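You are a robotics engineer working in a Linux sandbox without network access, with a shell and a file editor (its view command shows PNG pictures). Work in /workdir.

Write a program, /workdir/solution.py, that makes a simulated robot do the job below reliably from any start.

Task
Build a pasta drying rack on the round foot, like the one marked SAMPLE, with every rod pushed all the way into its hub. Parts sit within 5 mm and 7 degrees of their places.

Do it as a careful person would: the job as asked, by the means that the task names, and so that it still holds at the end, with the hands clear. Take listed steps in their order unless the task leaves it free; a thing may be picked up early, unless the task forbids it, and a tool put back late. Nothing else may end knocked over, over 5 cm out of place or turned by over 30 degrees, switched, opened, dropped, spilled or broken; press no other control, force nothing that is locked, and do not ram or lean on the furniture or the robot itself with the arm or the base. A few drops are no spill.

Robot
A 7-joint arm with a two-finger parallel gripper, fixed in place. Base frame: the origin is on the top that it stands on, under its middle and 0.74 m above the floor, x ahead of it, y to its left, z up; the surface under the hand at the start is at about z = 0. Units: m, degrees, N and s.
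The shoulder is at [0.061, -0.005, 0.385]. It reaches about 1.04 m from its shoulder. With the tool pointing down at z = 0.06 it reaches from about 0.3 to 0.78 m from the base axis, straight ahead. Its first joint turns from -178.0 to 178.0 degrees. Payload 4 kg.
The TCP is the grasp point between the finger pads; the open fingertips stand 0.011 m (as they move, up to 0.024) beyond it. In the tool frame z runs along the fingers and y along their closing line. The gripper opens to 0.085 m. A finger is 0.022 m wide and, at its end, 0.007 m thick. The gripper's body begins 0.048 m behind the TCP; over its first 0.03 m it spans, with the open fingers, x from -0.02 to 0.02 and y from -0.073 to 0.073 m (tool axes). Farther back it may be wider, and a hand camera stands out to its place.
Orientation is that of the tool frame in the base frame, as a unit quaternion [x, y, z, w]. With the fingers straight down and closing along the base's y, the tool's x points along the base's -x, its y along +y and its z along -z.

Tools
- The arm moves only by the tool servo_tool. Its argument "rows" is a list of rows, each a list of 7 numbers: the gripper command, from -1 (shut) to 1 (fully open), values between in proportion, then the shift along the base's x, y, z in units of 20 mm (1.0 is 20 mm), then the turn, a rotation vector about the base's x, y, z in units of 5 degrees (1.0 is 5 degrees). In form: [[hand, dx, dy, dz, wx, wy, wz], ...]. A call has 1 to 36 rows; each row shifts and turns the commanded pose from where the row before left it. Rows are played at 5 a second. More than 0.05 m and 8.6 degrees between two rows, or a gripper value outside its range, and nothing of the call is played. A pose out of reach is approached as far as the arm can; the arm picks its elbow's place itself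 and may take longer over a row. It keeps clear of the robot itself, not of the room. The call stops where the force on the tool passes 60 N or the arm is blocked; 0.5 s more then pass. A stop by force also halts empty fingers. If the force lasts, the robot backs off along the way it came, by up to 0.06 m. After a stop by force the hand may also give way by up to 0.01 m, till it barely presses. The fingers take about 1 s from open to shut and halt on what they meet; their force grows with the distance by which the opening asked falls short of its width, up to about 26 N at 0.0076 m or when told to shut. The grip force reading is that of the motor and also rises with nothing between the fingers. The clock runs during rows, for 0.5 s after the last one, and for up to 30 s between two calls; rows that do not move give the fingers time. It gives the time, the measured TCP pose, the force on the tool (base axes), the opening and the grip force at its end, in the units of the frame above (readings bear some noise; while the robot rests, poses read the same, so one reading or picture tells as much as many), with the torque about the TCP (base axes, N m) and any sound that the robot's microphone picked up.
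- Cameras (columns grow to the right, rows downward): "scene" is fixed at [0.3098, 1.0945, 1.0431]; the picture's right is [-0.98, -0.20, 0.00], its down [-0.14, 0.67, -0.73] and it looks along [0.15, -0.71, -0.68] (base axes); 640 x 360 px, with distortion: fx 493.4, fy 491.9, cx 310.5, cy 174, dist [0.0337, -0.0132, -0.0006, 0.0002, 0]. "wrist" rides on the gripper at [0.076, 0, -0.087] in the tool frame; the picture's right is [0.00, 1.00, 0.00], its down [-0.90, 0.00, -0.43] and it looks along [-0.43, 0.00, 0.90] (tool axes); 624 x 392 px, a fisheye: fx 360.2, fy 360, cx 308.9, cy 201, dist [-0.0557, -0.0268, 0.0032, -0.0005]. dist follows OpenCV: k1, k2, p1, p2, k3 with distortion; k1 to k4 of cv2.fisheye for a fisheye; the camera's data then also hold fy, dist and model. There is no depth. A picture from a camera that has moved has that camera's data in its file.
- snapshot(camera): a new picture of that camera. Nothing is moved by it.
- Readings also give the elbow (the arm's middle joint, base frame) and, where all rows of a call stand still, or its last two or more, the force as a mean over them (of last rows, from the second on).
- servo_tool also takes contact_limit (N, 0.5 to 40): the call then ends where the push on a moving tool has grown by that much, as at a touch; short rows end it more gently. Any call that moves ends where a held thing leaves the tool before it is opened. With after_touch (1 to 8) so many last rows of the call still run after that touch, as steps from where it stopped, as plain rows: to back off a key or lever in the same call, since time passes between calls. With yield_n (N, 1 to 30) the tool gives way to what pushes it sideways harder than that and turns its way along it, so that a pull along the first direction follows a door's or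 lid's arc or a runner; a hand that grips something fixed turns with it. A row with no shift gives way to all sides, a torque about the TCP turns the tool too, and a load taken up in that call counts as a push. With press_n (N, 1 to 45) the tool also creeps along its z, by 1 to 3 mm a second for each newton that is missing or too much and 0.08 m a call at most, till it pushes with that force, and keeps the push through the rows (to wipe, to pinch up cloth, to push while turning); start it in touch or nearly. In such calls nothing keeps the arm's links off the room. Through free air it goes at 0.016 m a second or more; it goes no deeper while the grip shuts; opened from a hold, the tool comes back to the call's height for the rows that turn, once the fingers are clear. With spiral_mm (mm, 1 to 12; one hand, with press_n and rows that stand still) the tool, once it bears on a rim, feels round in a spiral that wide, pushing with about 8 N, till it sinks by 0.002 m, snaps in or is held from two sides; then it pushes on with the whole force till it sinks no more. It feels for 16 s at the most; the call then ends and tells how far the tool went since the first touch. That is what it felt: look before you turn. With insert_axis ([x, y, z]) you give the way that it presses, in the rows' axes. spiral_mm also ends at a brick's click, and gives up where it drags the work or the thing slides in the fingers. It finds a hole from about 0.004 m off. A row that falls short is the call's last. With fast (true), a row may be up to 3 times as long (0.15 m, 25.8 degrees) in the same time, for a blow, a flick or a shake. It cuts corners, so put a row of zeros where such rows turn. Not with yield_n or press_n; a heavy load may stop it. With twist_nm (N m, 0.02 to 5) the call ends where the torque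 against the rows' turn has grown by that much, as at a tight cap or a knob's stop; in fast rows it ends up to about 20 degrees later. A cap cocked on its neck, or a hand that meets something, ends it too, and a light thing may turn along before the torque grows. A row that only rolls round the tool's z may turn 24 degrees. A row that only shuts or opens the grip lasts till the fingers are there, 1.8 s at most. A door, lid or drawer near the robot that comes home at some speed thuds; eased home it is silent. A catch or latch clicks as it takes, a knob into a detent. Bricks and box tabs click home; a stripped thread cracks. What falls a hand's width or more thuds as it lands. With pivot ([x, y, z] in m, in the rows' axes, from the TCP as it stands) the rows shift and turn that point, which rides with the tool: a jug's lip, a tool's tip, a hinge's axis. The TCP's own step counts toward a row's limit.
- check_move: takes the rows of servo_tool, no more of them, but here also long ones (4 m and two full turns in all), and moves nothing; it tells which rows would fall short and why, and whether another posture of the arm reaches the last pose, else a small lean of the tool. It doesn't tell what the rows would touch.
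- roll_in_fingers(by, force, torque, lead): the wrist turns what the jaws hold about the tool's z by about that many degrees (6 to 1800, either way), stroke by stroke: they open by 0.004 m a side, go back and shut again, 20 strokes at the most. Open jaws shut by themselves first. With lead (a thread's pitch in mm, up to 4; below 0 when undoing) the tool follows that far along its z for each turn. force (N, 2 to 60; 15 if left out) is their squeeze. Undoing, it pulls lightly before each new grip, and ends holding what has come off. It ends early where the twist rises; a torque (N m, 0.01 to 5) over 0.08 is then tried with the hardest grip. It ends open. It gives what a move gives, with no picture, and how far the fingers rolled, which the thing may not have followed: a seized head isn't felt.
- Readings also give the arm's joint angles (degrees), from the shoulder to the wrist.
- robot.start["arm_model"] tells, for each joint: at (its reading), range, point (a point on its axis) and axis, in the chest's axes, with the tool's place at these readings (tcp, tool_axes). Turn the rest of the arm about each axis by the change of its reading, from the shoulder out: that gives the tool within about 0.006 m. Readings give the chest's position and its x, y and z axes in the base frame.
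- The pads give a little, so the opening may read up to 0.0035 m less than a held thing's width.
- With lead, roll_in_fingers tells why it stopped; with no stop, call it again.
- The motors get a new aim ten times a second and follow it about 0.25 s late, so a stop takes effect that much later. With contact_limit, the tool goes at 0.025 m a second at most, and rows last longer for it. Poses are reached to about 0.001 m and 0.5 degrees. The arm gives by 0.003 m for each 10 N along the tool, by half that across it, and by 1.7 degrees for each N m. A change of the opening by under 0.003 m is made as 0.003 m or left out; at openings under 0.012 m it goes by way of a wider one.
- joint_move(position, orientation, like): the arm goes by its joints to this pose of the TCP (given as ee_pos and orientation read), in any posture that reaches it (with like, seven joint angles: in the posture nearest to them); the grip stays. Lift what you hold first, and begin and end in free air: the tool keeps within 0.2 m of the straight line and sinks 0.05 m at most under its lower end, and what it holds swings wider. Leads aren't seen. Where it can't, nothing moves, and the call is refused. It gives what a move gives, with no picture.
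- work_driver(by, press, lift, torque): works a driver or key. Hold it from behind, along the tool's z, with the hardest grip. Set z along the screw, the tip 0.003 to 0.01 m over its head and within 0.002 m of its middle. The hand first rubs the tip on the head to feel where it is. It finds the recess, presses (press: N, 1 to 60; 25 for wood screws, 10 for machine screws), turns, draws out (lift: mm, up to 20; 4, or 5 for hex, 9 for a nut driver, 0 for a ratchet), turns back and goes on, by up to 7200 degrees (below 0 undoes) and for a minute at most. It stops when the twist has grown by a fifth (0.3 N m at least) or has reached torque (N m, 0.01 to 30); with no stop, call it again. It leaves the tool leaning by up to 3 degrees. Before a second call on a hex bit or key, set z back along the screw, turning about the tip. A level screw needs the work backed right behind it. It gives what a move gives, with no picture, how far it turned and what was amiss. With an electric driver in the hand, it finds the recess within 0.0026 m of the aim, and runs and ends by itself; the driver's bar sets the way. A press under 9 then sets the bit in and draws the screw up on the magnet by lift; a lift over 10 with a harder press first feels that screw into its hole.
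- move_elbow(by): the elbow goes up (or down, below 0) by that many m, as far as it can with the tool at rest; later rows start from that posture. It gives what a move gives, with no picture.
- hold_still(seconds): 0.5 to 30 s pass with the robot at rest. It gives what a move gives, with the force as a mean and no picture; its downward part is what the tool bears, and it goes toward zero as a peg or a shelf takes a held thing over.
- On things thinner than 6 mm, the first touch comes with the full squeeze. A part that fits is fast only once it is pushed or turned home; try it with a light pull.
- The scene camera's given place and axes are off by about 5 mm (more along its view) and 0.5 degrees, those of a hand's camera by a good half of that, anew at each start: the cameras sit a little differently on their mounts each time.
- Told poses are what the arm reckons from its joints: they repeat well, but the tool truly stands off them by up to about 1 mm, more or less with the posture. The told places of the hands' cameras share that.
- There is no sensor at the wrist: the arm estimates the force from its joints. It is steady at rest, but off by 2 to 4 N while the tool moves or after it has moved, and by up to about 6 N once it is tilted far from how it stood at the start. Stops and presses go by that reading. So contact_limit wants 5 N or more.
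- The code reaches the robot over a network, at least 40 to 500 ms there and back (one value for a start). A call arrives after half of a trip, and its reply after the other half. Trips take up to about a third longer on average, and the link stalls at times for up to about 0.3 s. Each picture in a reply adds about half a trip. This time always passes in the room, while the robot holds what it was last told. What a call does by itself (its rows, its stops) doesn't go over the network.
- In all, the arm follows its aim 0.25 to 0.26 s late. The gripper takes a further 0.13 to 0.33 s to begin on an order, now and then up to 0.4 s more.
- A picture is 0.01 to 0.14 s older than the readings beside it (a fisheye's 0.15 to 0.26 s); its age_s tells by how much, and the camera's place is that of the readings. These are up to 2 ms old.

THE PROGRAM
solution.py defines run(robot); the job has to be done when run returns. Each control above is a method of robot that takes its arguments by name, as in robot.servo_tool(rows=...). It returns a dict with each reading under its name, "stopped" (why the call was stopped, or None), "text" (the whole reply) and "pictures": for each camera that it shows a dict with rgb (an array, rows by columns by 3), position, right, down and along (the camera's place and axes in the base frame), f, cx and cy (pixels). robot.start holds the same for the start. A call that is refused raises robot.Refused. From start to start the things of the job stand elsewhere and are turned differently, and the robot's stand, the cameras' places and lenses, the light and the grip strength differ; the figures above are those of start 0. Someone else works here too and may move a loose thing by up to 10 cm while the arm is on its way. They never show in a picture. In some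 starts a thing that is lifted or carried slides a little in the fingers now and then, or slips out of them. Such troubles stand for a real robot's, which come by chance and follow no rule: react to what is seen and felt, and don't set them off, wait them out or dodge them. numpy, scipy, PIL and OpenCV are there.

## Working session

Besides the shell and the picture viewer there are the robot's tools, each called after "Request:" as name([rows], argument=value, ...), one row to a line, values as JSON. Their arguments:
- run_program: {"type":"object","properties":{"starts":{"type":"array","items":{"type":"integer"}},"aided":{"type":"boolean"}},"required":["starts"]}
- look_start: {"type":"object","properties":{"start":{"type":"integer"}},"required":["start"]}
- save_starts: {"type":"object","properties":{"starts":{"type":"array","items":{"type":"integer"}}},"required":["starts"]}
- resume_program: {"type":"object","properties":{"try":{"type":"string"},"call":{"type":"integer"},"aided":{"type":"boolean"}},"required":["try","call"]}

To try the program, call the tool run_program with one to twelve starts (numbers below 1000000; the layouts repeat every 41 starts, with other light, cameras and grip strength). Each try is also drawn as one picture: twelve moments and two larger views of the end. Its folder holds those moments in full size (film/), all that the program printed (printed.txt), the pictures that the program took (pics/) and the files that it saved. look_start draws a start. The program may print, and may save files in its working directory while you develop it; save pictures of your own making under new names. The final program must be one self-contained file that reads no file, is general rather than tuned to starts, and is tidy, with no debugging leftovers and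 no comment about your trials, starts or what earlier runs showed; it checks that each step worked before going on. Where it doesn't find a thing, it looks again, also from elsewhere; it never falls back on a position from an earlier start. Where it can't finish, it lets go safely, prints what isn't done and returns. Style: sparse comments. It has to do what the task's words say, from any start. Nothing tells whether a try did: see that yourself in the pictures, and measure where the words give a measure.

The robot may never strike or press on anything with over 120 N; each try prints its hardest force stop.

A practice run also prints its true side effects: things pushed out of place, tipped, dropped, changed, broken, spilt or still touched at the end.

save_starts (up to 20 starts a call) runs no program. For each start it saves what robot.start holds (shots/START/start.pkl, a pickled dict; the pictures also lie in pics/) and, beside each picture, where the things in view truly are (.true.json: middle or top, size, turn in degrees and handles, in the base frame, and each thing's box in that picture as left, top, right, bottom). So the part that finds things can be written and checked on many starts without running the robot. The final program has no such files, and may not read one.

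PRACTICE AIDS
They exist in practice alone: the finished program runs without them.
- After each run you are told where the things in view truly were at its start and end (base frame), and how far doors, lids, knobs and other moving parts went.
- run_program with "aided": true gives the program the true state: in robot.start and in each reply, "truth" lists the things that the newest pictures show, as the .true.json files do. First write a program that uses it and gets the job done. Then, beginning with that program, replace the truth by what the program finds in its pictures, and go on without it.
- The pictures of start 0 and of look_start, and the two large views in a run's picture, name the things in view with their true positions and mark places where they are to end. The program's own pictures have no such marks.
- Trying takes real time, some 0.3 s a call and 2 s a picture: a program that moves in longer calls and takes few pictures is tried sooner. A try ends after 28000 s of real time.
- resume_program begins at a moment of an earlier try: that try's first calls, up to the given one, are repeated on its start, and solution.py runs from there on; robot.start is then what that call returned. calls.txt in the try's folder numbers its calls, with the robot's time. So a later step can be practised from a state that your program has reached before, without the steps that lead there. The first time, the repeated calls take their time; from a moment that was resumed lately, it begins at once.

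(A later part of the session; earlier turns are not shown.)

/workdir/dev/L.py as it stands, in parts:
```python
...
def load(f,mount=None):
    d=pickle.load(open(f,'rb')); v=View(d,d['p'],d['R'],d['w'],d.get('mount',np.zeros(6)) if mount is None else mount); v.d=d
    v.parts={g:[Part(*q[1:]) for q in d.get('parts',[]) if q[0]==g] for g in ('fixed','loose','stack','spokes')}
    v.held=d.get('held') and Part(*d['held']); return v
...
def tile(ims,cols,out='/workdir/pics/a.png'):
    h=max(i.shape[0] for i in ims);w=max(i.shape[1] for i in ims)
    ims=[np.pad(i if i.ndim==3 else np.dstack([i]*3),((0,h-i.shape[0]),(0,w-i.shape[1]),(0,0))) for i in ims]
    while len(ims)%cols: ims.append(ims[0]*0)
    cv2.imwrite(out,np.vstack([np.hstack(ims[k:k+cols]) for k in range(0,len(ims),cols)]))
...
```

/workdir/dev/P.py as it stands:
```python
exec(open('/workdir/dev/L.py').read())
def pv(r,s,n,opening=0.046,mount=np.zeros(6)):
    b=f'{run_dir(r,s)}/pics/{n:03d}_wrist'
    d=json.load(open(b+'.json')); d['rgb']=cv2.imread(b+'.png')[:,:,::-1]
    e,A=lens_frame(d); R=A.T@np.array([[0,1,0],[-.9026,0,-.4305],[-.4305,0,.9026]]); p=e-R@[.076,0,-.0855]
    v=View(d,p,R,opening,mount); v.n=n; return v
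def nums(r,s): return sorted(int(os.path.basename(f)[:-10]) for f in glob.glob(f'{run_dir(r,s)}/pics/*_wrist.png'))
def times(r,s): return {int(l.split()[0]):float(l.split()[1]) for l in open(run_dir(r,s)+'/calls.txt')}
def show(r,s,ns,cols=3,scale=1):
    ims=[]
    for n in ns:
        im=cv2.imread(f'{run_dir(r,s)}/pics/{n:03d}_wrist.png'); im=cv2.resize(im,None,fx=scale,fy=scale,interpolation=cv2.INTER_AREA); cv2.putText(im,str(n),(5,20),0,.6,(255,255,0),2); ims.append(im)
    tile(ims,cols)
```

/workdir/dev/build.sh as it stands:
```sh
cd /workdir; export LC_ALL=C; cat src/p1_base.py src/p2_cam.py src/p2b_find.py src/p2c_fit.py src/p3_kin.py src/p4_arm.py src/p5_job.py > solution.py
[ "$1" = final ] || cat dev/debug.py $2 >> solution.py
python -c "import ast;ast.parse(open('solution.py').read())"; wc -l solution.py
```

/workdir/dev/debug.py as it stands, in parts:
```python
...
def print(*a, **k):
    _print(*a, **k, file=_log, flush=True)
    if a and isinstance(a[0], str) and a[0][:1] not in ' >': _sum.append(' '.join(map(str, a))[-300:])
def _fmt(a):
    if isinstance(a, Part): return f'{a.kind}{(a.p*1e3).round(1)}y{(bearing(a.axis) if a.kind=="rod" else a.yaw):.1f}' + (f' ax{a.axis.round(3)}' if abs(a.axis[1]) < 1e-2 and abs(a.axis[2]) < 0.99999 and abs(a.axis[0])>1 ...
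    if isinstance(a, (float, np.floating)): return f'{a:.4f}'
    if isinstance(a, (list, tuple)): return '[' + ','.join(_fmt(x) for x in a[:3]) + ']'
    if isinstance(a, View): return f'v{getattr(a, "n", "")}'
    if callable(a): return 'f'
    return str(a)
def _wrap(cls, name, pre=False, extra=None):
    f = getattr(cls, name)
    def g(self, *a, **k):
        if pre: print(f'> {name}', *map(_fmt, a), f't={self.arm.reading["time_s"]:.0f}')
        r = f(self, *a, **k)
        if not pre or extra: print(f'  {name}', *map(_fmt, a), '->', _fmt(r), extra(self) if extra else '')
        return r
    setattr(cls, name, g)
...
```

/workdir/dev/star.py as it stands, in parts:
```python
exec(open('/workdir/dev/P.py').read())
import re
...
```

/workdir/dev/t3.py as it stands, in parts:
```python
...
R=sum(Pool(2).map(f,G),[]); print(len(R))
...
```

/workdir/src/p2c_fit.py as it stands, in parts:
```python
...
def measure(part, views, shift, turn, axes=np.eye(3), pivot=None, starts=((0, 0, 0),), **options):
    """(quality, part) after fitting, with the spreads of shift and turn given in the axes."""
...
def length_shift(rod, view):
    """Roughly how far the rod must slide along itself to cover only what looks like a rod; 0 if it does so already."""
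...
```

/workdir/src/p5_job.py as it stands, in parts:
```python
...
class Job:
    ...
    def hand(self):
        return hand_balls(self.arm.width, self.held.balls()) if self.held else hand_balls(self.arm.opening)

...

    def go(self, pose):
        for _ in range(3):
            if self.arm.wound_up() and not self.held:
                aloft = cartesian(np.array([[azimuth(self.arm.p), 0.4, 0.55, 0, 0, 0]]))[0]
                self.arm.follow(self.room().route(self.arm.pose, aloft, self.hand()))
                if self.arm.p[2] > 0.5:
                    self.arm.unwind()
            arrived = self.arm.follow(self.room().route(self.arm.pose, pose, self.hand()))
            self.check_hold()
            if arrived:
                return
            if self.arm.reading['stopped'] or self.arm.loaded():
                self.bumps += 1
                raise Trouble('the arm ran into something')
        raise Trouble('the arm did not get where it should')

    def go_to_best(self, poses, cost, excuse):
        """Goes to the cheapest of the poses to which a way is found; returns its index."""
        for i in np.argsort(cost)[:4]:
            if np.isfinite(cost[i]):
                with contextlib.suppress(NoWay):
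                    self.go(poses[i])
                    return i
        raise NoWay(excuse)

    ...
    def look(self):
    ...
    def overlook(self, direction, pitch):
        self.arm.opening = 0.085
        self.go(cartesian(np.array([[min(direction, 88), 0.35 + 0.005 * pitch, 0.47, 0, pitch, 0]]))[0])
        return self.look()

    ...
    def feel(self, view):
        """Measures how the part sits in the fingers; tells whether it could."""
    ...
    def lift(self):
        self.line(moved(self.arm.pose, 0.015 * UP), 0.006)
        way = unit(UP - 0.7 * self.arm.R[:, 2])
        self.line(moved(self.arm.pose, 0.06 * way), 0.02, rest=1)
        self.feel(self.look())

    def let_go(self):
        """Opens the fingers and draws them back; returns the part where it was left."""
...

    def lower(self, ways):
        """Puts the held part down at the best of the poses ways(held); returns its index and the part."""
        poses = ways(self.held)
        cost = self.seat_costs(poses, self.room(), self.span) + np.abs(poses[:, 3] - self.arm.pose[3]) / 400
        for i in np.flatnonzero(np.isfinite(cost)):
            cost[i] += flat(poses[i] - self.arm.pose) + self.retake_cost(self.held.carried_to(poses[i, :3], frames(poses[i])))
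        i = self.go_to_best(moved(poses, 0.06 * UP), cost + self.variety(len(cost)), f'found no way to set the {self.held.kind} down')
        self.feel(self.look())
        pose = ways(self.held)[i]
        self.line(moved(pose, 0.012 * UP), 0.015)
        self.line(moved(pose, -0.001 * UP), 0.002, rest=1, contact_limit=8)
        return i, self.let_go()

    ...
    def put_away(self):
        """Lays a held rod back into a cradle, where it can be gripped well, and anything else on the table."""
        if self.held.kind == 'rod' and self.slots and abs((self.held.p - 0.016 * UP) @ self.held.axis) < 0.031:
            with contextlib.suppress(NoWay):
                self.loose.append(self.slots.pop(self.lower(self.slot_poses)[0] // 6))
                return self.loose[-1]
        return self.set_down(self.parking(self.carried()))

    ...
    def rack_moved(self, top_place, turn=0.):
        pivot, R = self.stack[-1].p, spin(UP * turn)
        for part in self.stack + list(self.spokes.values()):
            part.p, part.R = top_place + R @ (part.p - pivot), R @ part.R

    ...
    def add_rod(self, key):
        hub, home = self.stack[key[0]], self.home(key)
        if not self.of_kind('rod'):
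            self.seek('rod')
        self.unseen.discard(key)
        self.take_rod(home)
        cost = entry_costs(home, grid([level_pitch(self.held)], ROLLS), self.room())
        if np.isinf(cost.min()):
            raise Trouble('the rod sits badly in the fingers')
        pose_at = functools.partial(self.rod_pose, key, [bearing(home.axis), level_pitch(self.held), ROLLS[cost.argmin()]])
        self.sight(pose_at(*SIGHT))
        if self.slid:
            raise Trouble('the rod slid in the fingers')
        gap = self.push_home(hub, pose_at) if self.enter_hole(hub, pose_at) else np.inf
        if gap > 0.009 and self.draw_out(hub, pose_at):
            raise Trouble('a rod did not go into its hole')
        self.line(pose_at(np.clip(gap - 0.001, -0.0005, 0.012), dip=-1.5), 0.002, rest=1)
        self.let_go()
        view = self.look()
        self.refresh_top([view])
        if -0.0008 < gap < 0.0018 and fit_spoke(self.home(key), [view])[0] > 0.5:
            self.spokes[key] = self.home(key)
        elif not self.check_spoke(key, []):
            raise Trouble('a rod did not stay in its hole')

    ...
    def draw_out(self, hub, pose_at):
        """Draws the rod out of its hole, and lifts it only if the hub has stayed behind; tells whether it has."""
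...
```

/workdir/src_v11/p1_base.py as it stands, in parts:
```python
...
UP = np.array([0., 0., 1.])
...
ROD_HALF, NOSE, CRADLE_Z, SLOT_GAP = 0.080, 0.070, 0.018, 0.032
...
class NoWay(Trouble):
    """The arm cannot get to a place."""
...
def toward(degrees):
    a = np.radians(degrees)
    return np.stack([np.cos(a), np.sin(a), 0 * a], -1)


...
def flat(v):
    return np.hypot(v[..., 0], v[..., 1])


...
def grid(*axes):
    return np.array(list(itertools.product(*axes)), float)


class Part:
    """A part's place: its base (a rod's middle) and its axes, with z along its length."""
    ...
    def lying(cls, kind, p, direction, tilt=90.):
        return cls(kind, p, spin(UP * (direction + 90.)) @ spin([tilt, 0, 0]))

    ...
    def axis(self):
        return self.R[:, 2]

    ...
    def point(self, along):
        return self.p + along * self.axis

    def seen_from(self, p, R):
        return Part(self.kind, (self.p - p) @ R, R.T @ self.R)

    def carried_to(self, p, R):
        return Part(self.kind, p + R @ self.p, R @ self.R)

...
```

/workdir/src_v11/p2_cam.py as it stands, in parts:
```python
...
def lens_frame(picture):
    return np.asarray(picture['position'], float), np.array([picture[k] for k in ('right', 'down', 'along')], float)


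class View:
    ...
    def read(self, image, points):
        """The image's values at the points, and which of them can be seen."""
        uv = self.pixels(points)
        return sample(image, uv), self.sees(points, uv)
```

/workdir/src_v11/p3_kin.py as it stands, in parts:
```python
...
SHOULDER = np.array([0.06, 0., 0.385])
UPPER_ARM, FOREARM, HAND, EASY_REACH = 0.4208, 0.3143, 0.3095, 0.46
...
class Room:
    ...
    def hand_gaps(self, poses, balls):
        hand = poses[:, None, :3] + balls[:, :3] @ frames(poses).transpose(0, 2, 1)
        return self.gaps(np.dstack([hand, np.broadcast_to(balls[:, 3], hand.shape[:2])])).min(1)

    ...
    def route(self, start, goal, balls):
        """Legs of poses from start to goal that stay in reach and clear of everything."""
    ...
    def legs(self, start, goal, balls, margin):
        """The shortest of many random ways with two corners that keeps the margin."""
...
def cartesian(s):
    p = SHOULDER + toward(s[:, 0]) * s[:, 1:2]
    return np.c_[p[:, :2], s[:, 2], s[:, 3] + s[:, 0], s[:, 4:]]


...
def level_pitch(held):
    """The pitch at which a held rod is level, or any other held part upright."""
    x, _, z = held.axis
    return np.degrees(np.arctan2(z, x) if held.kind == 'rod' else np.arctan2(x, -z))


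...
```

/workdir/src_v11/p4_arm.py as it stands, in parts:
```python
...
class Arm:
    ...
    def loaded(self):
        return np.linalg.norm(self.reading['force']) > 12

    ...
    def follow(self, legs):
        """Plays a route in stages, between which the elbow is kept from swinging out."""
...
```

```bash
cd /workdir && grep -h "play False" runs/0[3-6]*/log.txt | cut -c16-66 | sed 's/[-0-9.]\+/N/g' | sort | uniq -c | sort -rn | head; grep -h "play False" runs/057_start66/log.txt runs/058_start73/log.txt | grep -v "contact\|touch" | head; grep -h "feel .* False" runs/0[3-6]*/log.txt | awk '{print substr($5,1,4)}' | sort | uniq -c;  grep -c "feel .* False rod" runs/0[3-6]*/log.txt | grep -v ":0"
```

```text
    615 stopped in row N: the force on the tool changed b 
    466 stopped in row N: the force on the tool changed by 
     46 stopped in row N: the held thing left the tool; th 
     24 None miss [ N  N N] pose [N   N    N ]
     14 None miss [ N  N N] pose [N  N   N ] F 
     11 stopped in row N: the force on the tool passed its 
      7 None miss [ N N N] pose [N   N    N ]
      6 None miss [ N N   N] pose [N N  N] F 
      4 None miss [N N  N] pose [N N  N] F [N
      4 None miss [ N  N N] pose [N N   N ]
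    play False stopped in row 8: the force on the tool passed its miss [ 30.9  11.9 141.6] pose [-41.   0.   0.] F [3.7, 2.5, 2.2] [-30.0, 16.7, 1.3, 111.5, 8.7, 50.0, -10.4]
    play False stopped in row 9: the force on the tool changed by miss [ 0.5  0.5 15.6] pose [36.7 -7.4  0. ] F [0.4, 0.9, -0.5] [35.7, 35.2, -2.4, 95.9, 1.8, 56.1, -2.2]
    play False stopped in row 10: the force on the tool changed b miss [ 0.8  0.2 14.3] pose [40.7 -7.4  0. ] F [-0.4, 0.8, 0.3] [35.0, 35.6, -3.5, 95.7, 2.6, 56.3, 1.0]
    play False stopped in row 10: the force on the tool changed b miss [-0.2  0.1 14.4] pose [32.7 -7.4  0. ] F [0.5, 0.8, 1.1] [35.6, 35.2, -1.9, 96.3, 0.7, 55.7, -4.9]
    play False stopped in row 8: the force on the tool changed by miss [ 0.3 -0.5 16.4] pose [44.7 -7.4  0. ] F [0.2, 0.1, 0.8] [35.1, 35.5, -4.4, 95.5, 4.3, 56.9, 3.4]
    play False stopped in row 9: the force on the tool changed by miss [-0.2  0.3 16.4] pose [28.7 -7.4  0. ] F [0.5, -0.1, 1.3] [35.5, 35.1, -1.4, 96.0, -0.3, 56.2, -7.8]
    play False stopped in row 9: the force on the tool changed by miss [ 1.1  0.1 16.3] pose [43.7 -7.4  0. ] F [1.3, -0.3, 0.5] [34.7, 35.4, -4.6, 95.7, 3.8, 56.4, 2.5]
    play False stopped in row 9: the force on the tool changed by miss [-0.4 -0.5 16.3] pose [37.7 -7.4  0. ] F [0.8, -0.8, 0.5] [35.1, 35.2, -3.4, 95.9, 2.6, 56.3, -1.7]
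    play False stopped in row 9: the force on the tool changed by miss [ 0.4  0.6 16. ] pose [40.7 -7.4  0. ] F [1.1, -0.7, 0.9] [34.7, 35.4, -4.1, 95.6, 3.3, 56.4, 0.6]
    play False stopped in row 9: the force on the tool changed by miss [ 0.   0.3 16.4] pose [40.7 -7.4  0. ] F [1.3, -0.5, 0.7] [34.8, 35.5, -4.2, 95.4, 3.3, 56.7, 0.4]
      1 foot
      1 hub[
      1 knob
      3 post
      2 rod[
runs/055_start9/log.txt:1
runs/061_start101/log.txt:1
```

```bash
cd /workdir && python - <<'E'
exec(open('/workdir/dev/P.py').read())
ims=[]
for d in ['runs/052_start59','runs/060_start100','runs/065_start141','runs/065_start150']:
    im=cv2.imread(d+'/pics/000_scene.png'); c=json.load(open(d+'/pics/000_scene.json'))
    e,A=lens_frame(c)
    im=(255*(im/255)**0.6).astype(np.uint8)
    for z in np.arange(0.1,1.0,0.05):
        q=(np.array([-0.052,0.182,z])-e)@A.T
        cv2.circle(im,(int(c['f']*q[0]/q[2]+c['cx']),int(c['fy']*q[1]/q[2]+c['cy'])),2,(0,0,255),-1)
    cv2.putText(im,d,(5,20),0,.6,(255,255,0),2); ims.append(im); print(d,e)
tile(ims,2)
E
```

```text
[ WARN:0@0.162] global loadsave.cpp:275 findDecoder imread_('runs/052_start59/pics/000_scene.png'): can't open/read file: check file path/integrity
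Traceback (most recent call last):
  File "<stdin>", line 4, in <module>
FileNotFoundError: [Errno 2] No such file or directory: 'runs/052_start59/pics/000_scene.json'
```

View /workdir/pics/a.png

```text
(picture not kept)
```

```bash
cd /workdir && python - <<'E'
exec(open('/workdir/dev/P.py').read())
ims=[]
for d in ['runs/060_start100','runs/065_start141','runs/063_start109','runs/065_start150']:
    im=cv2.imread(d+'/pics/000_scene.png'); c=json.load(open(d+'/pics/000_scene.json'))
    e,A=lens_frame(c)
    im=(255*(im/255)**0.6).astype(np.uint8)
    for z in np.arange(0.1,1.0,0.05):
        q=(np.array([-0.052,0.182,z])-e)@A.T
        cv2.circle(im,(int(c['f']*q[0]/q[2]+c['cx']),int(c['fy']*q[1]/q[2]+c['cy'])),2,(0,0,255),-1)
    cv2.putText(im,d,(5,20),0,.6,(255,255,0),2); ims.append(im); print(d,e)
tile(ims,2)
E
```

```text
[ WARN:0@0.194] global loadsave.cpp:275 findDecoder imread_('runs/060_start100/pics/000_scene.png'): can't open/read file: check file path/integrity
Traceback (most recent call last):
  File "<stdin>", line 4, in <module>
FileNotFoundError: [Errno 2] No such file or directory: 'runs/060_start100/pics/000_scene.json'
```

```bash
cd /workdir && ls shots | tr '\n' ' '; ls shots/18 shots/18/pics; python - <<'E'
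exec(open('/workdir/dev/P.py').read())
ims=[]
for d in ['shots/18','runs/065_start141','runs/065_start152','runs/065_start150']:
    f=glob.glob(d+'/pics/*scene.png')[0]
    im=cv2.imread(f); c=json.load(open(f[:-3]+'json'))
    e,A=lens_frame(c)
    im=(255*(im/255)**0.6).astype(np.uint8)
    for z in np.arange(0.1,1.0,0.05):
        q=(np.array([-0.052,0.182,z])-e)@A.T
        cv2.circle(im,(int(c['f']*q[0]/q[2]+c['cx']),int(c['fy']*q[1]/q[2]+c['cy'])),2,(0,0,255),-1)
    cv2.putText(im,d,(5,20),0,.6,(255,255,0),2); ims.append(im); print(d,e)
tile(ims,2)
E
```

```text
0 1 10 11 12 13 14 15 16 17 18 19 2 20 21 22 23 24 25 26 27 28 29 3 30 31 32 33 34 35 36 37 38 39 4 5 6 7 8 9 shots/18:
pics
start.pkl

shots/18/pics:
000_scene.json
000_scene.png
000_scene.true.json
000_wrist.json
000_wrist.png
000_wrist.true.json
shots/18 [0.58   1.0287 0.6877]
runs/065_start141 [0.2586 1.217  1.1069]
runs/065_start152 [0.2833 0.7947 0.9964]
runs/065_start150 [0.2503 1.0924 0.7308]
```

View /workdir/pics/a.png

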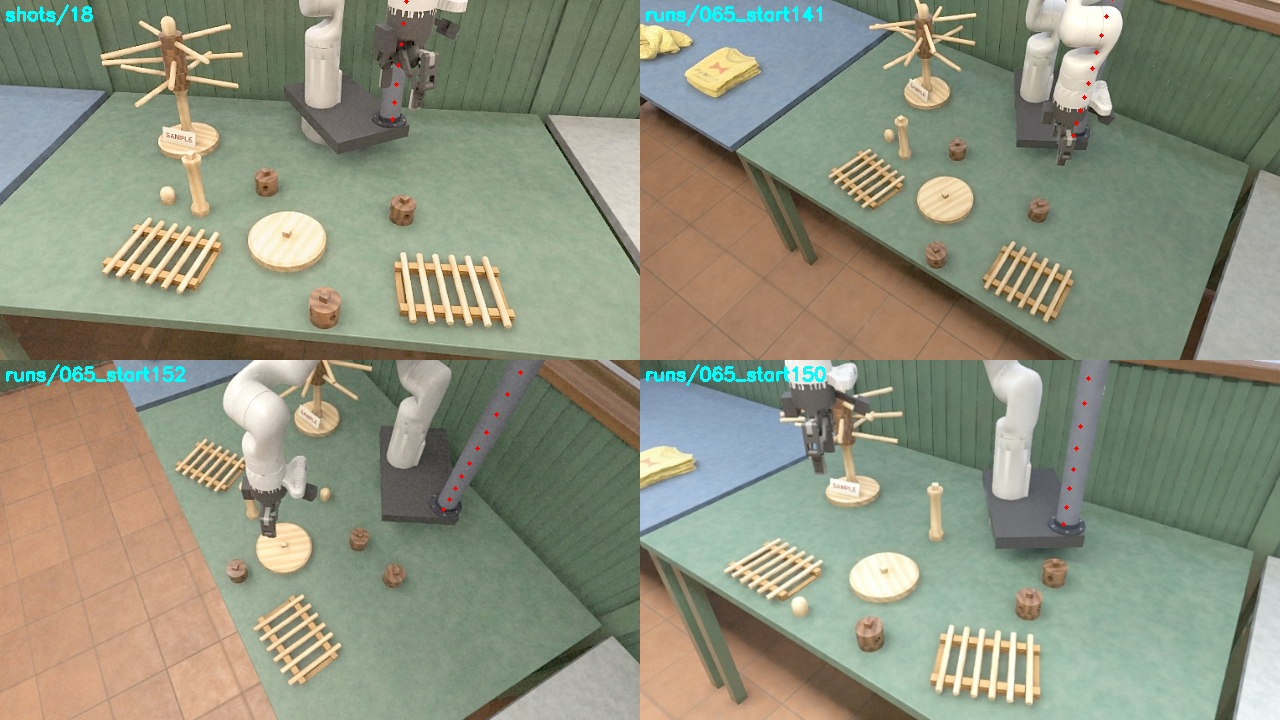

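```bash
cd /workdir && python - <<'E'
exec(open('/workdir/dev/P.py').read())
import re
out=[]
for f in glob.glob('runs/0[3-6]*/log.txt'):
    d=os.path.dirname(f)
    qs=[eval(m) for m in re.findall(r'q=(\[[^\]]*\])',open(f).read())]
    for i in range(10):
        if os.path.exists(f'{d}/v{i}.pkl'): qs.append(pickle.load(open(f'{d}/v{i}.pkl','rb'))['q'])
    for q in qs:
        e=SHOULDER+UPPER_ARM*(np.sin(np.radians(q[1]))*toward(q[0])+np.cos(np.radians(q[1]))*UP)+0.011*toward(q[0]-90)
        out.append((flat(e-[-0.052,0.182,0]),e[2],d[5:],q[:4]))
out.sort(key=lambda o:o[0])
for o in [o for o in out if o[1]>0.74][:25]: print(round(o[0],3),round(o[1],3),*o[2:])
print([ (o[2],o[3]) for o in out if 'start59' in o[2] and o[3][0]+o[3][2]*-1>80][:10])
E
```

```text
0.127 0.768 052_start75 [88.9, 24.4, 31.2, 102.3]
0.128 0.767 052_start50 [88.5, 24.9, 35.1, 84.0]
0.128 0.772 047_start20 [88.7, 23.1, 42.5, 87.9]
0.134 0.77 052_start59 [86.5, 23.7, 22.2, 92.3]
0.142 0.769 055_start9 [83.8, 24.3, 28.3, 83.4]
0.143 0.766 047_start29 [83.6, 25.2, 39.0, 93.6]
0.143 0.772 058_start74 [83.4, 23.1, 32.8, 104.9]
0.149 0.763 058_start74 [81.9, 26.2, 42.1, 84.0]
0.155 0.764 048_start33 [80.0, 25.9, 39.4, 83.6]
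0.161 0.775 031_start18 [77.1, 22.1, 18.1, 104.8]
0.161 0.773 048_start33 [77.0, 22.7, 23.7, 104.5]
0.162 0.771 056_start34 [76.9, 23.4, 22.9, 102.5]
0.164 0.754 031_start18 [78.5, 28.8, 16.4, 107.2]
0.164 0.775 031_start18 [76.0, 21.9, 18.1, 105.2]
0.166 0.754 031_start18 [78.0, 28.8, 15.5, 106.9]
0.167 0.759 056_start27 [76.7, 27.2, 34.2, 99.2]
0.17 0.756 031_start18 [76.2, 28.1, 15.5, 108.3]
0.17 0.756 031_start18 [76.2, 28.1, 15.5, 108.2]
0.171 0.791 057_start61 [74.8, 15.2, 6.2, 113.0]
0.171 0.758 031_start18 [75.7, 27.6, 15.8, 109.1]
0.171 0.757 031_start18 [75.8, 27.8, 15.8, 108.8]
0.171 0.757 031_start18 [75.8, 27.8, 15.2, 108.7]
0.171 0.792 058_start68 [74.7, 14.9, 24.9, 105.1]
0.172 0.758 031_start18 [75.5, 27.7, 15.5, 108.8]
0.173 0.793 047_start27 [74.1, 14.3, 24.6, 106.8]
[('052_start59', [84.1, 47.0, -8.6, 112.2]), ('052_start59', [55.1, 9.0, -31.1, 99.7]), ('052_start59', [55.7, 6.6, -36.0, 93.4]), ('052_start59', [55.7, 6.6, -36.0, 93.4]), ('052_start59', [53.3, 6.7, -38.9, 92.6]), ('052_start59', [92.2, 66.4, 11.5, 68.0]), ('052_start59', [91.1, 67.8, 4.2, 63.2]), ('052_start59', [76.1, 66.4, -15.8, 70.8]), ('052_start59', [73.5, 65.3, -14.9, 73.4])]
```

```bash
cd /workdir && python - <<'E'
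def sub(f,a,b):
    s=open(f).read(); assert s.count(a)==1,(f,a,s.count(a)); open(f,'w').write(s.replace(a,b))
F,J,A='src/p2c_fit.py','src/p5_job.py','src/p4_arm.py'
sub(J,'''            if self.arm.reading['stopped'] or self.arm.loaded():
                self.bumps += 1
''','''            if "robot's body" in str(self.arm.reading['stopped']):
                raise NoWay('the arm has no room to pass its mast')
            if self.arm.reading['stopped'] or self.arm.loaded():
                self.bumps += 1
''')
sub(J,'''        self.go(cartesian(np.array([[min(direction, 88), 0.35 + 0.005 * pitch, 0.47, 0, pitch, 0]]))[0])
''','''        with contextlib.suppress(NoWay):
            self.go(cartesian(np.array([[min(direction, 85), 0.35 + 0.005 * pitch, 0.47, 0, pitch, 0]]))[0])
''')
sub(J,'''    def lower(self, ways):''','''    def lower(self, ways, exactly=False):''')
sub(J,'''        self.feel(self.look())
        pose = ways(self.held)[i]
''','''        if not self.feel(self.look()) and exactly:
            raise NoWay(f'the {self.held.kind} is not seen properly in the fingers')
        pose = ways(self.held)[i]
''')
sub(J,"self.lower(self.slot_poses)[0]","self.lower(self.slot_poses, exactly=True)[0]")
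sub(J,'''        if gap > 0.009 and self.draw_out(hub, pose_at):
''','''        if gap > 0.009 and self.draw_out(hub, pose_at):
            self.unseen.add(key)
''')
E
python - <<'E'
exec(open('/workdir/dev/P.py').read())
# what feel would make of the slid rod
for n in (260,266,270):
    v=pv(65,121,n,0.012)
    held=Part('rod',np.array([-0.02,0,0.0165]),Part.lying('rod',np.zeros(3),0,90-7.5).R)
    part=held.carried_to(v.p,v.R); pads=v.p+0.014*v.R[:,2]
    print(n,part.axis.round(2),measure(part,[v],[0.006,0.0005,0.005],[0.3,6,0.5],v.R,pads)[0],length_shift(part,v))
    res=[]
    for x in np.arange(-0.07,0.071,0.01):
        for a in range(-60,61,10):
            q,f=measure(Part('rod',part.point(x),part.R),[v],[0.006,0.0005,0.005],[0.3,6,0.5],v.R,pads,[(0,0,0,0,a)])
            h=f.seen_from(v.p,v.R); res.append((round(q,2),round(x,2),a,h.point(ROD_HALF).round(3),round(level_pitch(h))))
    for r in sorted(res,key=lambda r:-r[0])[:4]: print('  ',r)
E
```

```text
260 [ 0.6  0.8 -0. ] 0.9666666666666667 0.0
   (np.float64(0.97), np.float64(0.0), -60, array([ 0.059, -0.   ,  0.027]), 8)
   (np.float64(0.97), np.float64(0.0), -50, array([ 0.059, -0.   ,  0.027]), 8)
   (np.float64(0.97), np.float64(0.0), -40, array([ 0.059, -0.   ,  0.027]), 8)
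   (np.float64(0.97), np.float64(0.0), -30, array([ 0.059, -0.   ,  0.027]), 8)
266 [ 0.24 -0.97 -0.  ] 0.4666666666666667 -0.0
   (np.float64(0.61), np.float64(-0.07), 20, array([-0.007, -0.   ,  0.02 ]), 8)
   (np.float64(0.52), np.float64(-0.03), 50, array([ 0.016, -0.   ,  0.016]), 4)
   (np.float64(0.5), np.float64(-0.07), 40, array([-0.005, -0.   ,  0.021]), 7)
   (np.float64(0.5), np.float64(-0.06), 20, array([ 0.001, -0.   ,  0.02 ]), 8)
270 [ 0.6  0.8 -0. ] 0.16666666666666666 -0.05
   (np.float64(0.71), np.float64(-0.01), -60, array([0.046, 0.   , 0.032]), 14)
   (np.float64(0.71), np.float64(-0.01), -50, array([0.046, 0.   , 0.032]), 14)
   (np.float64(0.71), np.float64(-0.01), -40, array([0.046, 0.   , 0.032]), 14)
   (np.float64(0.66), np.float64(-0.01), 0, array([0.046, 0.   , 0.028]), 8)
```

```bash
cd /workdir && python - <<'E'
def sub(f,a,b):
    s=open(f).read(); assert s.count(a)==1,(f,a,s.count(a)); open(f,'w').write(s.replace(a,b))
F,J,A='src/p2c_fit.py','src/p5_job.py','src/p4_arm.py'
sub(J,'''    def go(self, pose):
''','''    def way_to(self, pose):
        """A route that, where it can, leaves room for a held rod to slide along itself."""
        room, ends = self.room(), np.array([self.arm.pose, pose])
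        if self.held and self.held.kind == 'rod':
            spare = [np.array([[*self.held.point(k * along), 0.008]]) for k, along in grid([-1, 1], [0.095, 0.115, 0.135])]
            spare = [ball for ball in spare if room.hand_gaps(ends, ball).min() > 0.03]
            with contextlib.suppress(NoWay):
                return room.legs(*ends, np.vstack([self.hand()] + spare), 0.04)
        return room.route(*ends, self.hand())

    def go(self, pose):
''')
sub(J,"self.arm.follow(self.room().route(self.arm.pose, aloft, self.hand()))","self.arm.follow(self.way_to(aloft))")
sub(J,"self.arm.follow(self.room().route(self.arm.pose, pose, self.hand()))","self.arm.follow(self.way_to(pose))")
E
cat dev/full.py
```

```text
import os; os.environ['OMP_NUM_THREADS']=os.environ['OPENBLAS_NUM_THREADS']='1'
exec(open('/workdir/dev/fake.py').read().split("if __name__")[0])
cv2.setNumThreads(1)
LAY={int(k):v for k,v in json.load(open('/workdir/dev/layouts.json')).items()}
def measure(part,*a,**k): return 1.,Part(part.kind,part.p,part.R)
def fit_spoke(home,views): return 1.,home
def fit_standing(kind,views,p): return 1.,Part(kind,p)
def _pv(d,n):
    b=f'{d}/pics/{n:03d}_wrist'; c=json.load(open(b+'.json')); c['rgb']=cv2.imread(b+'.png')[:,:,::-1]
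    e,A=lens_frame(c); Q=A.T@np.array([[0,1,0],[-.9026,0,-.4305],[-.4305,0,.9026]]); return View(c,e-Q@[.076,0,-.0855],Q,.085,np.zeros(6))
class Full(Fake):
    check_rack=Job.check_rack; sight=Job.sight
    def __init__(j,k,seed,move):
        Fake.__init__(j,*LAY[min(k,39)]) if False else None
        d,n=LAY[min(k,39)]; v=load(f'{d}/v{n}.pkl'); P=v.parts; j.robot=R
        j.fixed,j.loose,j.stack,j.spokes,j.slots,j.middle=P['fixed'],P['loose'],[],{},[],v.d['middle']
        for q,c in zip(j.loose,v.d['cradled']): q.cradled=c
        j.maps=[load(f'{d}/v{i}.pkl',v.d['mount']) for i in range(8)]
        j.lost,j.pushed,j.unseen,j.held,j.span,j.slid,j.setbacks,j.bumps,j.rng=[],[],set(),None,0.,False,0,0,np.random.default_rng(0)
        if k==40:
            d=run_dir(59,40); N=sorted(int(os.path.basename(f)[:-10]) for f in glob.glob(f'{d}/pics/*_wrist.png')); j.maps=[_pv(d,n) for n in N[1:9]]
            j.fixed,j.loose=[Part('sample',find_sample(j.maps)[1])],[]; j.note_cradles(find_cradles(j.maps))
            for kind in ('foot','hub','post','knob'): j.loose+=[Part.standing(kind,s,seed*17.) for _,s in find_standing(kind,j.maps,ORDER.count(kind),j.taken())]
        else:
            T=json.load(open(f'/workdir/shots/{k}/pics/000_scene.true.json'))['things']
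            for kind in ('foot','post','hub'):
                K=[t for t in T if t['name'].endswith(kind)]
                if len(K)==ORDER.count(kind): j.loose=[q for q in j.loose if q.kind!=kind]+[Part.standing(kind,at(t['centre'],0),t['yaw']) for t in K]
        j.r=rng=np.random.default_rng([k,seed])
        for q in j.loose:
            if q.upright: q.p=q.p+at(rng.normal(size=3)*0.001,0); q.R=spin(UP*rng.normal()*2.5)@q.R
        j.fixed[0].p=j.fixed[0].p+at(rng.normal(size=3)*0.003,0)
        j.arm=FakeArm(cartesian(np.array([[j.middle,.42,.47,0,10,0]]))[0]); j.log=[]; j.note=''
        U=[q for q in j.loose if q.upright]; j.victim=U[rng.integers(len(U))] if move else None
    def pick(j,part,costs):
        if part is j.victim:
            j.victim=None; room=j.clutter(part); room.bars=room.bars.copy(); room.bars[-3:,[2,5]]=0.02
            for _ in range(200):
                q=Part(part.kind,part.p+j.r.uniform(0.04,0.1)*toward(j.r.uniform(0,360)),part.R)
                ring=q.p+RADIUS[q.kind]*toward(np.arange(0,360,30.))
                ok=(share_of(j.maps,'table',ring)>0.3)|(flat(ring-part.p)<RADIUS[q.kind]+0.03)
                if room.gaps(q.balls()).min()>0.005 and ok.mean()>0.7 and flat(q.p)>0.2 and not (q.p[0]<0.13 and -0.13<q.p[1]<0.23):
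                    part.p=q.p; j.note=f'{q.kind}{q.p.round(3)} az{azimuth(q.p):.0f} r{flat(q.p-SHOULDER):.2f} sample{flat(q.p-j.fixed[0].p):.2f}'+(f' rack{flat(q.p-j.stack[0].p):.2f} n{len(j.spokes)}' if j.stack else ''); raise Trouble('moved')
        if part.kind=='foot': part.R=spin(UP*j.r.normal()*2)@part.R
        Fake.pick(j,part,costs)
        if cornerwise(part,j.arm.pose[3]): print('corner',part.kind)
    def let_go(j): j.arm.obj=0; return Job.let_go(j)
    def take_stock(j):
        foot=j.of_kind('foot')[0]
        for turn,distance in ((90,0.21),(90,0.09),(0,0.09),(-90,0.09),(-90,0.21),(0,0.21)): j.look_at(foot.point(0.03),distance,(turn,turn/2))
        for part in sorted(j.loose,key=lambda part:azimuth(part.p)):
            if part.upright: j.confirm(part)
def whole(a):
    t=time.time(); j=Full(*a); buf=io.StringIO(); ok=True
    with contextlib.redirect_stdout(buf):
        try: j.build()
        except Trouble: ok=False
    S=[s for s in buf.getvalue().replace('Setback: ','').strip().split('\n') if s not in ('','moved.')]
    return a,ok,j.note,len(S),list(dict.fromkeys(S)),j.pending()[:1],len(j.log),round(time.time()-t)
if __name__=='__main__' and sys.argv[0].endswith('full.py'):
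    from multiprocessing import Pool
    A=eval(sys.argv[1]); n=0; Rs=[]
    for r in Pool(2).imap(whole,A):
        Rs.append(r)
        if not r[1] or r[3] or len(A)<10: print(*r,flush=True)
    print('ok',sum(r[1] for r in Rs),'/',len(Rs),'picks',np.mean([r[6] for r in Rs if r[1]]).round(2),'t',np.mean([r[7] for r in Rs]).round(1))
```

```bash
cd /workdir && time python dev/full.py "[(k,s,0) for k in range(40) for s in (1,2)]" && bash dev/build.sh final && python -m pyflakes solution.py; cp solution.py solution_068.bak
```

```text
multiprocessing.pool.RemoteTraceback: 
"""
Traceback (most recent call last):
  File "/workdir/dev/full.py", line 56, in whole
    try: j.build()
         ~~~~~~~^^
  File "p5_job", line 969, in build
  File "p5_job", line 927, in attempt
  File "p5_job", line 948, in advance
  File "p5_job", line 877, in check_rack
  File "p5_job", line 848, in find_rack
  File "p2c_fit", line 163, in star_turn
  File "p2c_fit", line 150, in rod_likeness
AttributeError: 'FakeArm' object has no attribute 'eye'
"""

The above exception was the direct cause of the following exception:

Traceback (most recent call last):
  File "/workdir/dev/full.py", line 63, in <module>
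    for r in Pool(2).imap(whole,A):
             ~~~~~~~~~~~~^^^^^^^^^
AttributeError: 'FakeArm' object has no attribute 'eye'

real	0m14.377s
user	0m27.957s
sys	0m0.171s
```

```bash
cd /workdir && sed -i 's/^def fit_spoke(home,views): return 1.,home/&\ndef star_turn(*a): return 0/' dev/full.py && time python dev/full.py "[(k,s,0) for k in range(40) for s in (1,)]" && bash dev/build.sh final; cp solution.py solution_068.bak
```

```text
ok 40 / 40 picks 19.75 t 6.2
2061 solution.py
real	2m8.711s
user	4m7.134s
sys	0m1.070s
```

```bash
cd /workdir && cat > dev/x.py <<'E'

_todo = {(2, 1): ([0.03, -0.05, 0], -50), (3, 2): ([0, 0, 0], 20), 'end': ([0.02, 0.02, 0], 25)}
def _upset(j, k):
    if k in _todo:
        d, t = _todo.pop(k); print('UPSET', k, _fmt(j.stack[-1])); j.rack_moved(j.stack[-1].p + d, t)
def _add(self, key, f=Job.add_rod):
    _upset(self, key); return f(self, key)
def _fin(self, f=Job.finish):
    _upset(self, 'end'); return f(self)
Job.add_rod, Job.finish = _add, _fin
_wrap(Job, 'find_rack', False, lambda s: _fmt(s.stack[-1]))
_once = [1]
def _lower(self, ways, exactly=False, f=Job.lower):
    if exactly and _once:
        _once.pop(); self.feel = lambda v: False
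        try: return f(self, ways, exactly)
        finally: del self.feel
    return f(self, ways, exactly)
Job.lower = _lower
E
bash dev/build.sh dbg dev/x.py
```

```text
2153 solution.py
```

Request:
run_program(starts=[121,123], aided=true)

```text
start 121: the program ran to its end; ended at 1507 s after 760 calls; force stops 0; side effects: none; picture: runs/068_start121/film.png
truly, at the start (base frame, m): round rack foot middle [0.23, 0.168, 0.02], turned 12.0 degrees; rack post middle [0.5, 0.342, 0.083], turned 29.0 degrees; rack hub middle [0.47, 0.107, 0.031], turned 120.0 degrees; drying rod middle [0.755, 0.05, 0.018], turned 143.0 degrees; drying rod middle [0.731, 0.068, 0.018], turned 143.0 degrees; drying rod middle [0.705, 0.087, 0.018], turned 143.0 degrees; drying rod middle [0.68, 0.106, 0.018], turned 143.0 degrees; rack hub middle [0.307, 0.327, 0.031], turned 75.0 degrees; drying rod middle [0.654, 0.125, 0.018], turned 143.0 degrees; drying rod middle [0.628, 0.144, 0.018], turned 143.0 degrees; drying rod middle [0.263, 0.43, 0.018], turned 139.0 degrees; drying rod middle [0.239, 0.451, 0.018], turned 139.0 degrees; rack hub middle [0.381, 0.387, 0.031], turned 107.0 degrees; drying rod middle [0.215, 0.472, 0.018], turned 139.0 degrees; drying rod middle [0.19, 0.493, 0.018], turned 139.0 degrees; drying rod middle [0.166, 0.514, 0.018], turned 139.0 degrees
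truly, at the end (base frame, m): round rack foot middle [0.4, 0.224, 0.02], turned 15.0 degrees; rack post middle [0.4, 0.225, 0.107], turned 15.0 degrees; rack hub middle [0.4, 0.225, 0.205], turned 106.0 degrees; drying rod middle [0.315, 0.247, 0.293], turned 75.0 degrees; drying rod middle [0.422, 0.311, 0.292], turned -14.0 degrees; drying rod middle [0.464, 0.165, 0.247], turned -132.0 degrees; drying rod middle [0.461, 0.289, 0.246], turned -44.0 degrees; rack hub middle [0.4, 0.225, 0.296], turned 75.0 degrees; drying rod middle [0.376, 0.31, 0.2], turned 20.0 degrees; drying rod middle [0.485, 0.251, 0.2], turned -71.0 degrees; drying rod middle [0.315, 0.2, 0.2], turned 106.0 degrees; drying rod middle [0.425, 0.14, 0.2], turned -164.0 degrees; rack hub middle [0.4, 0.225, 0.251], turned 136.0 degrees; drying rod middle [0.336, 0.285, 0.246], turned 48.0 degrees; drying rod middle [0.339, 0.161, 0.246], turned 137.0 degrees; drying rod middle [0.38, 0.14, 0.292], turned 167.0 degrees
UPSET (2, 1) hub[399.8 224.6 174.5]y14.9 | the rack is not where it was. | UPSET (3, 2) hub[398.8 224.7 220.5]y46.6 | a rod did not go into its hole. | UPSET end knob[399.3 225.3 312.5]y106.5 | The rack is built. | END 1505.9 pics 185

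start 123: the program ran to its end; ended at 1464 s after 733 calls; force stops 0; side effects: none; picture: runs/068_start123/film.png
truly, at the start (base frame, m): round rack foot middle [0.569, 0.083, 0.02], turned 127.0 degrees; rack post middle [0.799, 0.086, 0.083], turned -57.0 degrees; rack hub middle [0.163, 0.368, 0.031], turned -126.0 degrees; drying rod middle [0.807, -0.126, 0.018], turned 127.0 degrees; drying rod middle [0.788, -0.102, 0.018], turned 127.0 degrees; drying rod middle [0.769, -0.076, 0.018], turned 127.0 degrees; drying rod middle [0.75, -0.051, 0.018], turned 127.0 degrees; rack hub middle [0.218, 0.081, 0.031], turned 21.0 degrees; drying rod middle [0.731, -0.025, 0.018], turned 127.0 degrees; drying rod middle [0.712, 0.001, 0.018], turned 127.0 degrees; drying rod middle [0.384, 0.25, 0.018], turned 133.0 degrees; drying rod middle [0.362, 0.273, 0.018], turned 133.0 degrees; rack hub middle [0.402, 0.132, 0.031], turned 47.0 degrees; drying rod middle [0.34, 0.297, 0.018], turned 133.0 degrees; drying rod middle [0.318, 0.32, 0.018], turned 133.0 degrees; drying rod middle [0.296, 0.344, 0.018], turned 133.0 degrees
truly, at the end (base frame, m): round rack foot middle [0.55, 0.12, 0.02], turned 124.0 degrees; rack post middle [0.55, 0.12, 0.107], turned 33.0 degrees; rack hub middle [0.551, 0.12, 0.296], turned -87.0 degrees; drying rod middle [0.463, 0.115, 0.292], turned 93.0 degrees; drying rod middle [0.546, 0.208, 0.292], turned 4.0 degrees; drying rod middle [0.472, 0.16, 0.246], turned 64.0 degrees; drying rod middle [0.591, 0.199, 0.246], turned -27.0 degrees; rack hub middle [0.551, 0.12, 0.251], turned 63.0 degrees; drying rod middle [0.502, 0.194, 0.2], turned 32.0 degrees; drying rod middle [0.624, 0.168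, 0.2], turned -56.0 degrees; drying rod middle [0.477, 0.071, 0.2], turned 123.0 degrees; drying rod middle [0.598, 0.045, 0.2], turned -147.0 degrees; rack hub middle [0.55, 0.12, 0.205], turned 33.0 degrees; drying rod middle [0.511, 0.041, 0.246], turned 154.0 degrees; drying rod middle [0.629, 0.08, 0.246], turned -116.0 degrees; drying rod middle [0.556, 0.032, 0.292], turned -176.0 degrees
UPSET (2, 1) hub[549.8 120.8 174.5]y34.0 | the rack is not where it was. | UPSET (3, 2) hub[549.4 120.4 220.5]y62.6 | a rod did not go into its hole. | UPSET end knob[550.2 120.5 312.5]y123.3 | The rack is built. | END 1463.3 pics 173
```

```bash
cd /workdir && grep -h "UPSET\|find_rack" runs/068_start12[13]/log.txt | cut -c1-90; bash dev/build.sh final; cmp solution.py solution_068.bak && echo same; ls -la --time-style=full-iso runs/068_start121/v0.pkl runs/068_start121/v184.pkl runs/068_start123/v0.pkl runs/068_start123/v172.pkl solution_068.bak; cat dev/ends2.py
```

```text
UPSET (2, 1) hub[399.8 224.6 174.5]y14.9
  find_rack -> [v68,v69] hub[399.6 224.5 174.5]y16.5
  find_rack -> [v91,v92] hub[399.2 224.6 174.5]y16.5
UPSET (3, 2) hub[398.8 224.7 220.5]y46.6
  find_rack -> [v113,v114] hub[399.3 225.1 220.5]y46.6
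  find_rack -> [v137,v138] hub[398.9 225.1 220.5]y46.6
  find_rack -> [v171,v172] hub[398.7 224.9 266.5]y76.5
UPSET end knob[399.3 225.3 312.5]y106.5
  find_rack -> [v181,v182] knob[400.4 225.6 312.5]y106.5
  find_rack -> [v183,v184] knob[399.9 225.5 312.5]y106.5
UPSET (2, 1) hub[549.8 120.8 174.5]y34.0
  find_rack -> [v60,v61] hub[549.6 121.1 174.5]y32.7
  find_rack -> [v77,v78] hub[550.  120.7 174.5]y32.7
UPSET (3, 2) hub[549.4 120.4 220.5]y62.6
  find_rack -> [v99,v100] hub[550.1 121.3 220.5]y63.2
  find_rack -> [v123,v124] hub[549.8 120.6 220.5]y63.2
  find_rack -> [v155,v156] hub[549.8 120.6 266.5]y93.3
UPSET end knob[550.2 120.5 312.5]y123.3
  find_rack -> [v169,v170] knob[550.9 120.3 312.5]y123.3
  find_rack -> [v171,v172] knob[550.9 120.3 312.5]y123.3
2061 solution.py
same
-rw-r--r-- 1 agent agent 736925 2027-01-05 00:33:09.219886406 +0000 runs/068_start121/v0.pkl
-rw-r--r-- 1 agent agent 742511 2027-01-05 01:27:12.201614676 +0000 runs/068_start121/v184.pkl
-rw-r--r-- 1 agent agent 736925 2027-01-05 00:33:01.227118139 +0000 runs/068_start123/v0.pkl
-rw-r--r-- 1 agent agent 742511 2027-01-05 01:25:20.500102321 +0000 runs/068_start123/v172.pkl
-rw-r--r-- 1 agent agent 102063 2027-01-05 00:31:42.475346572 +0000 solution_068.bak
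import sys,glob,cv2,numpy as np
ims=[]
for d in sorted(sum([glob.glob(f'runs/{int(a):03d}_start*') for a in sys.argv[1:]],[])):
    im=cv2.imread(d+'/film.png')[620:980,:640]
    im=cv2.resize(im,(480,270),interpolation=cv2.INTER_AREA); cv2.putText(im,d[5:],(5,20),0,.6,(255,255,0),2); ims.append(im)
    im=cv2.imread(d+'/film.png')[600:1000,640:]
    ims[-1]=cv2.resize(im,(480,300),interpolation=cv2.INTER_AREA); cv2.putText(ims[-1],d[5:],(5,290),0,.6,(255,255,0),2)
while len(ims)%4: ims.append(ims[0]*0)
cv2.imwrite('pics/a.png',np.vstack([np.hstack(ims[k:k+4]) for k in range(0,len(ims),4)]))
```

```bash
cd /workdir && python - <<'E'
import os,numpy as np
for d,n in (('068_start121',185),('068_start123',173)):
    t=np.array([os.path.getmtime(f'runs/{d}/v{i}.pkl') for i in range(n)]); g=np.diff(t)
    print(d,np.median(g),np.sort(g)[-6:].round(),((t[::20]-t[0])/60).round())
E
uptime; ps aux --sort=-%cpu | head -5; python dev/ends2.py 65 68
```

```text
068_start121 14.994834542274475 [ 32.  35.  36.  46. 138. 252.] [ 0.  3.  7. 13. 19. 24. 28. 34. 41. 51.]
068_start123 15.288437366485596 [ 36.  50.  82.  85. 150. 175.] [ 0.  3.  9. 14. 19. 25. 30. 37. 44.]
 01:32:44 up  6:53,  0 users,  load average: 0.01, 0.07, 0.02
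USER       PID %CPU %MEM    VSZ   RSS TTY      STAT START   TIME COMMAND
root         1  0.5  0.3  65440 13196 ?        S<Ll Jan04   2:24 /process_api --firecracker-init --addr 0.0.0.0:2024 --max-ws-buffer-size 32768 --block-local-connections --log-vsock-port 5002 --control-vsock-port 5001 --listen-vsock-port 2024 --tcp-readiness-only --auth-required
root      8137  0.1  0.0      0     0 ?        I    Jan04   0:12 [kdamond.0]
root      9176  0.0  0.0      0     0 ?        I    01:26   0:00 [kworker/1:2-cgroup_pidlist_destroy]
```

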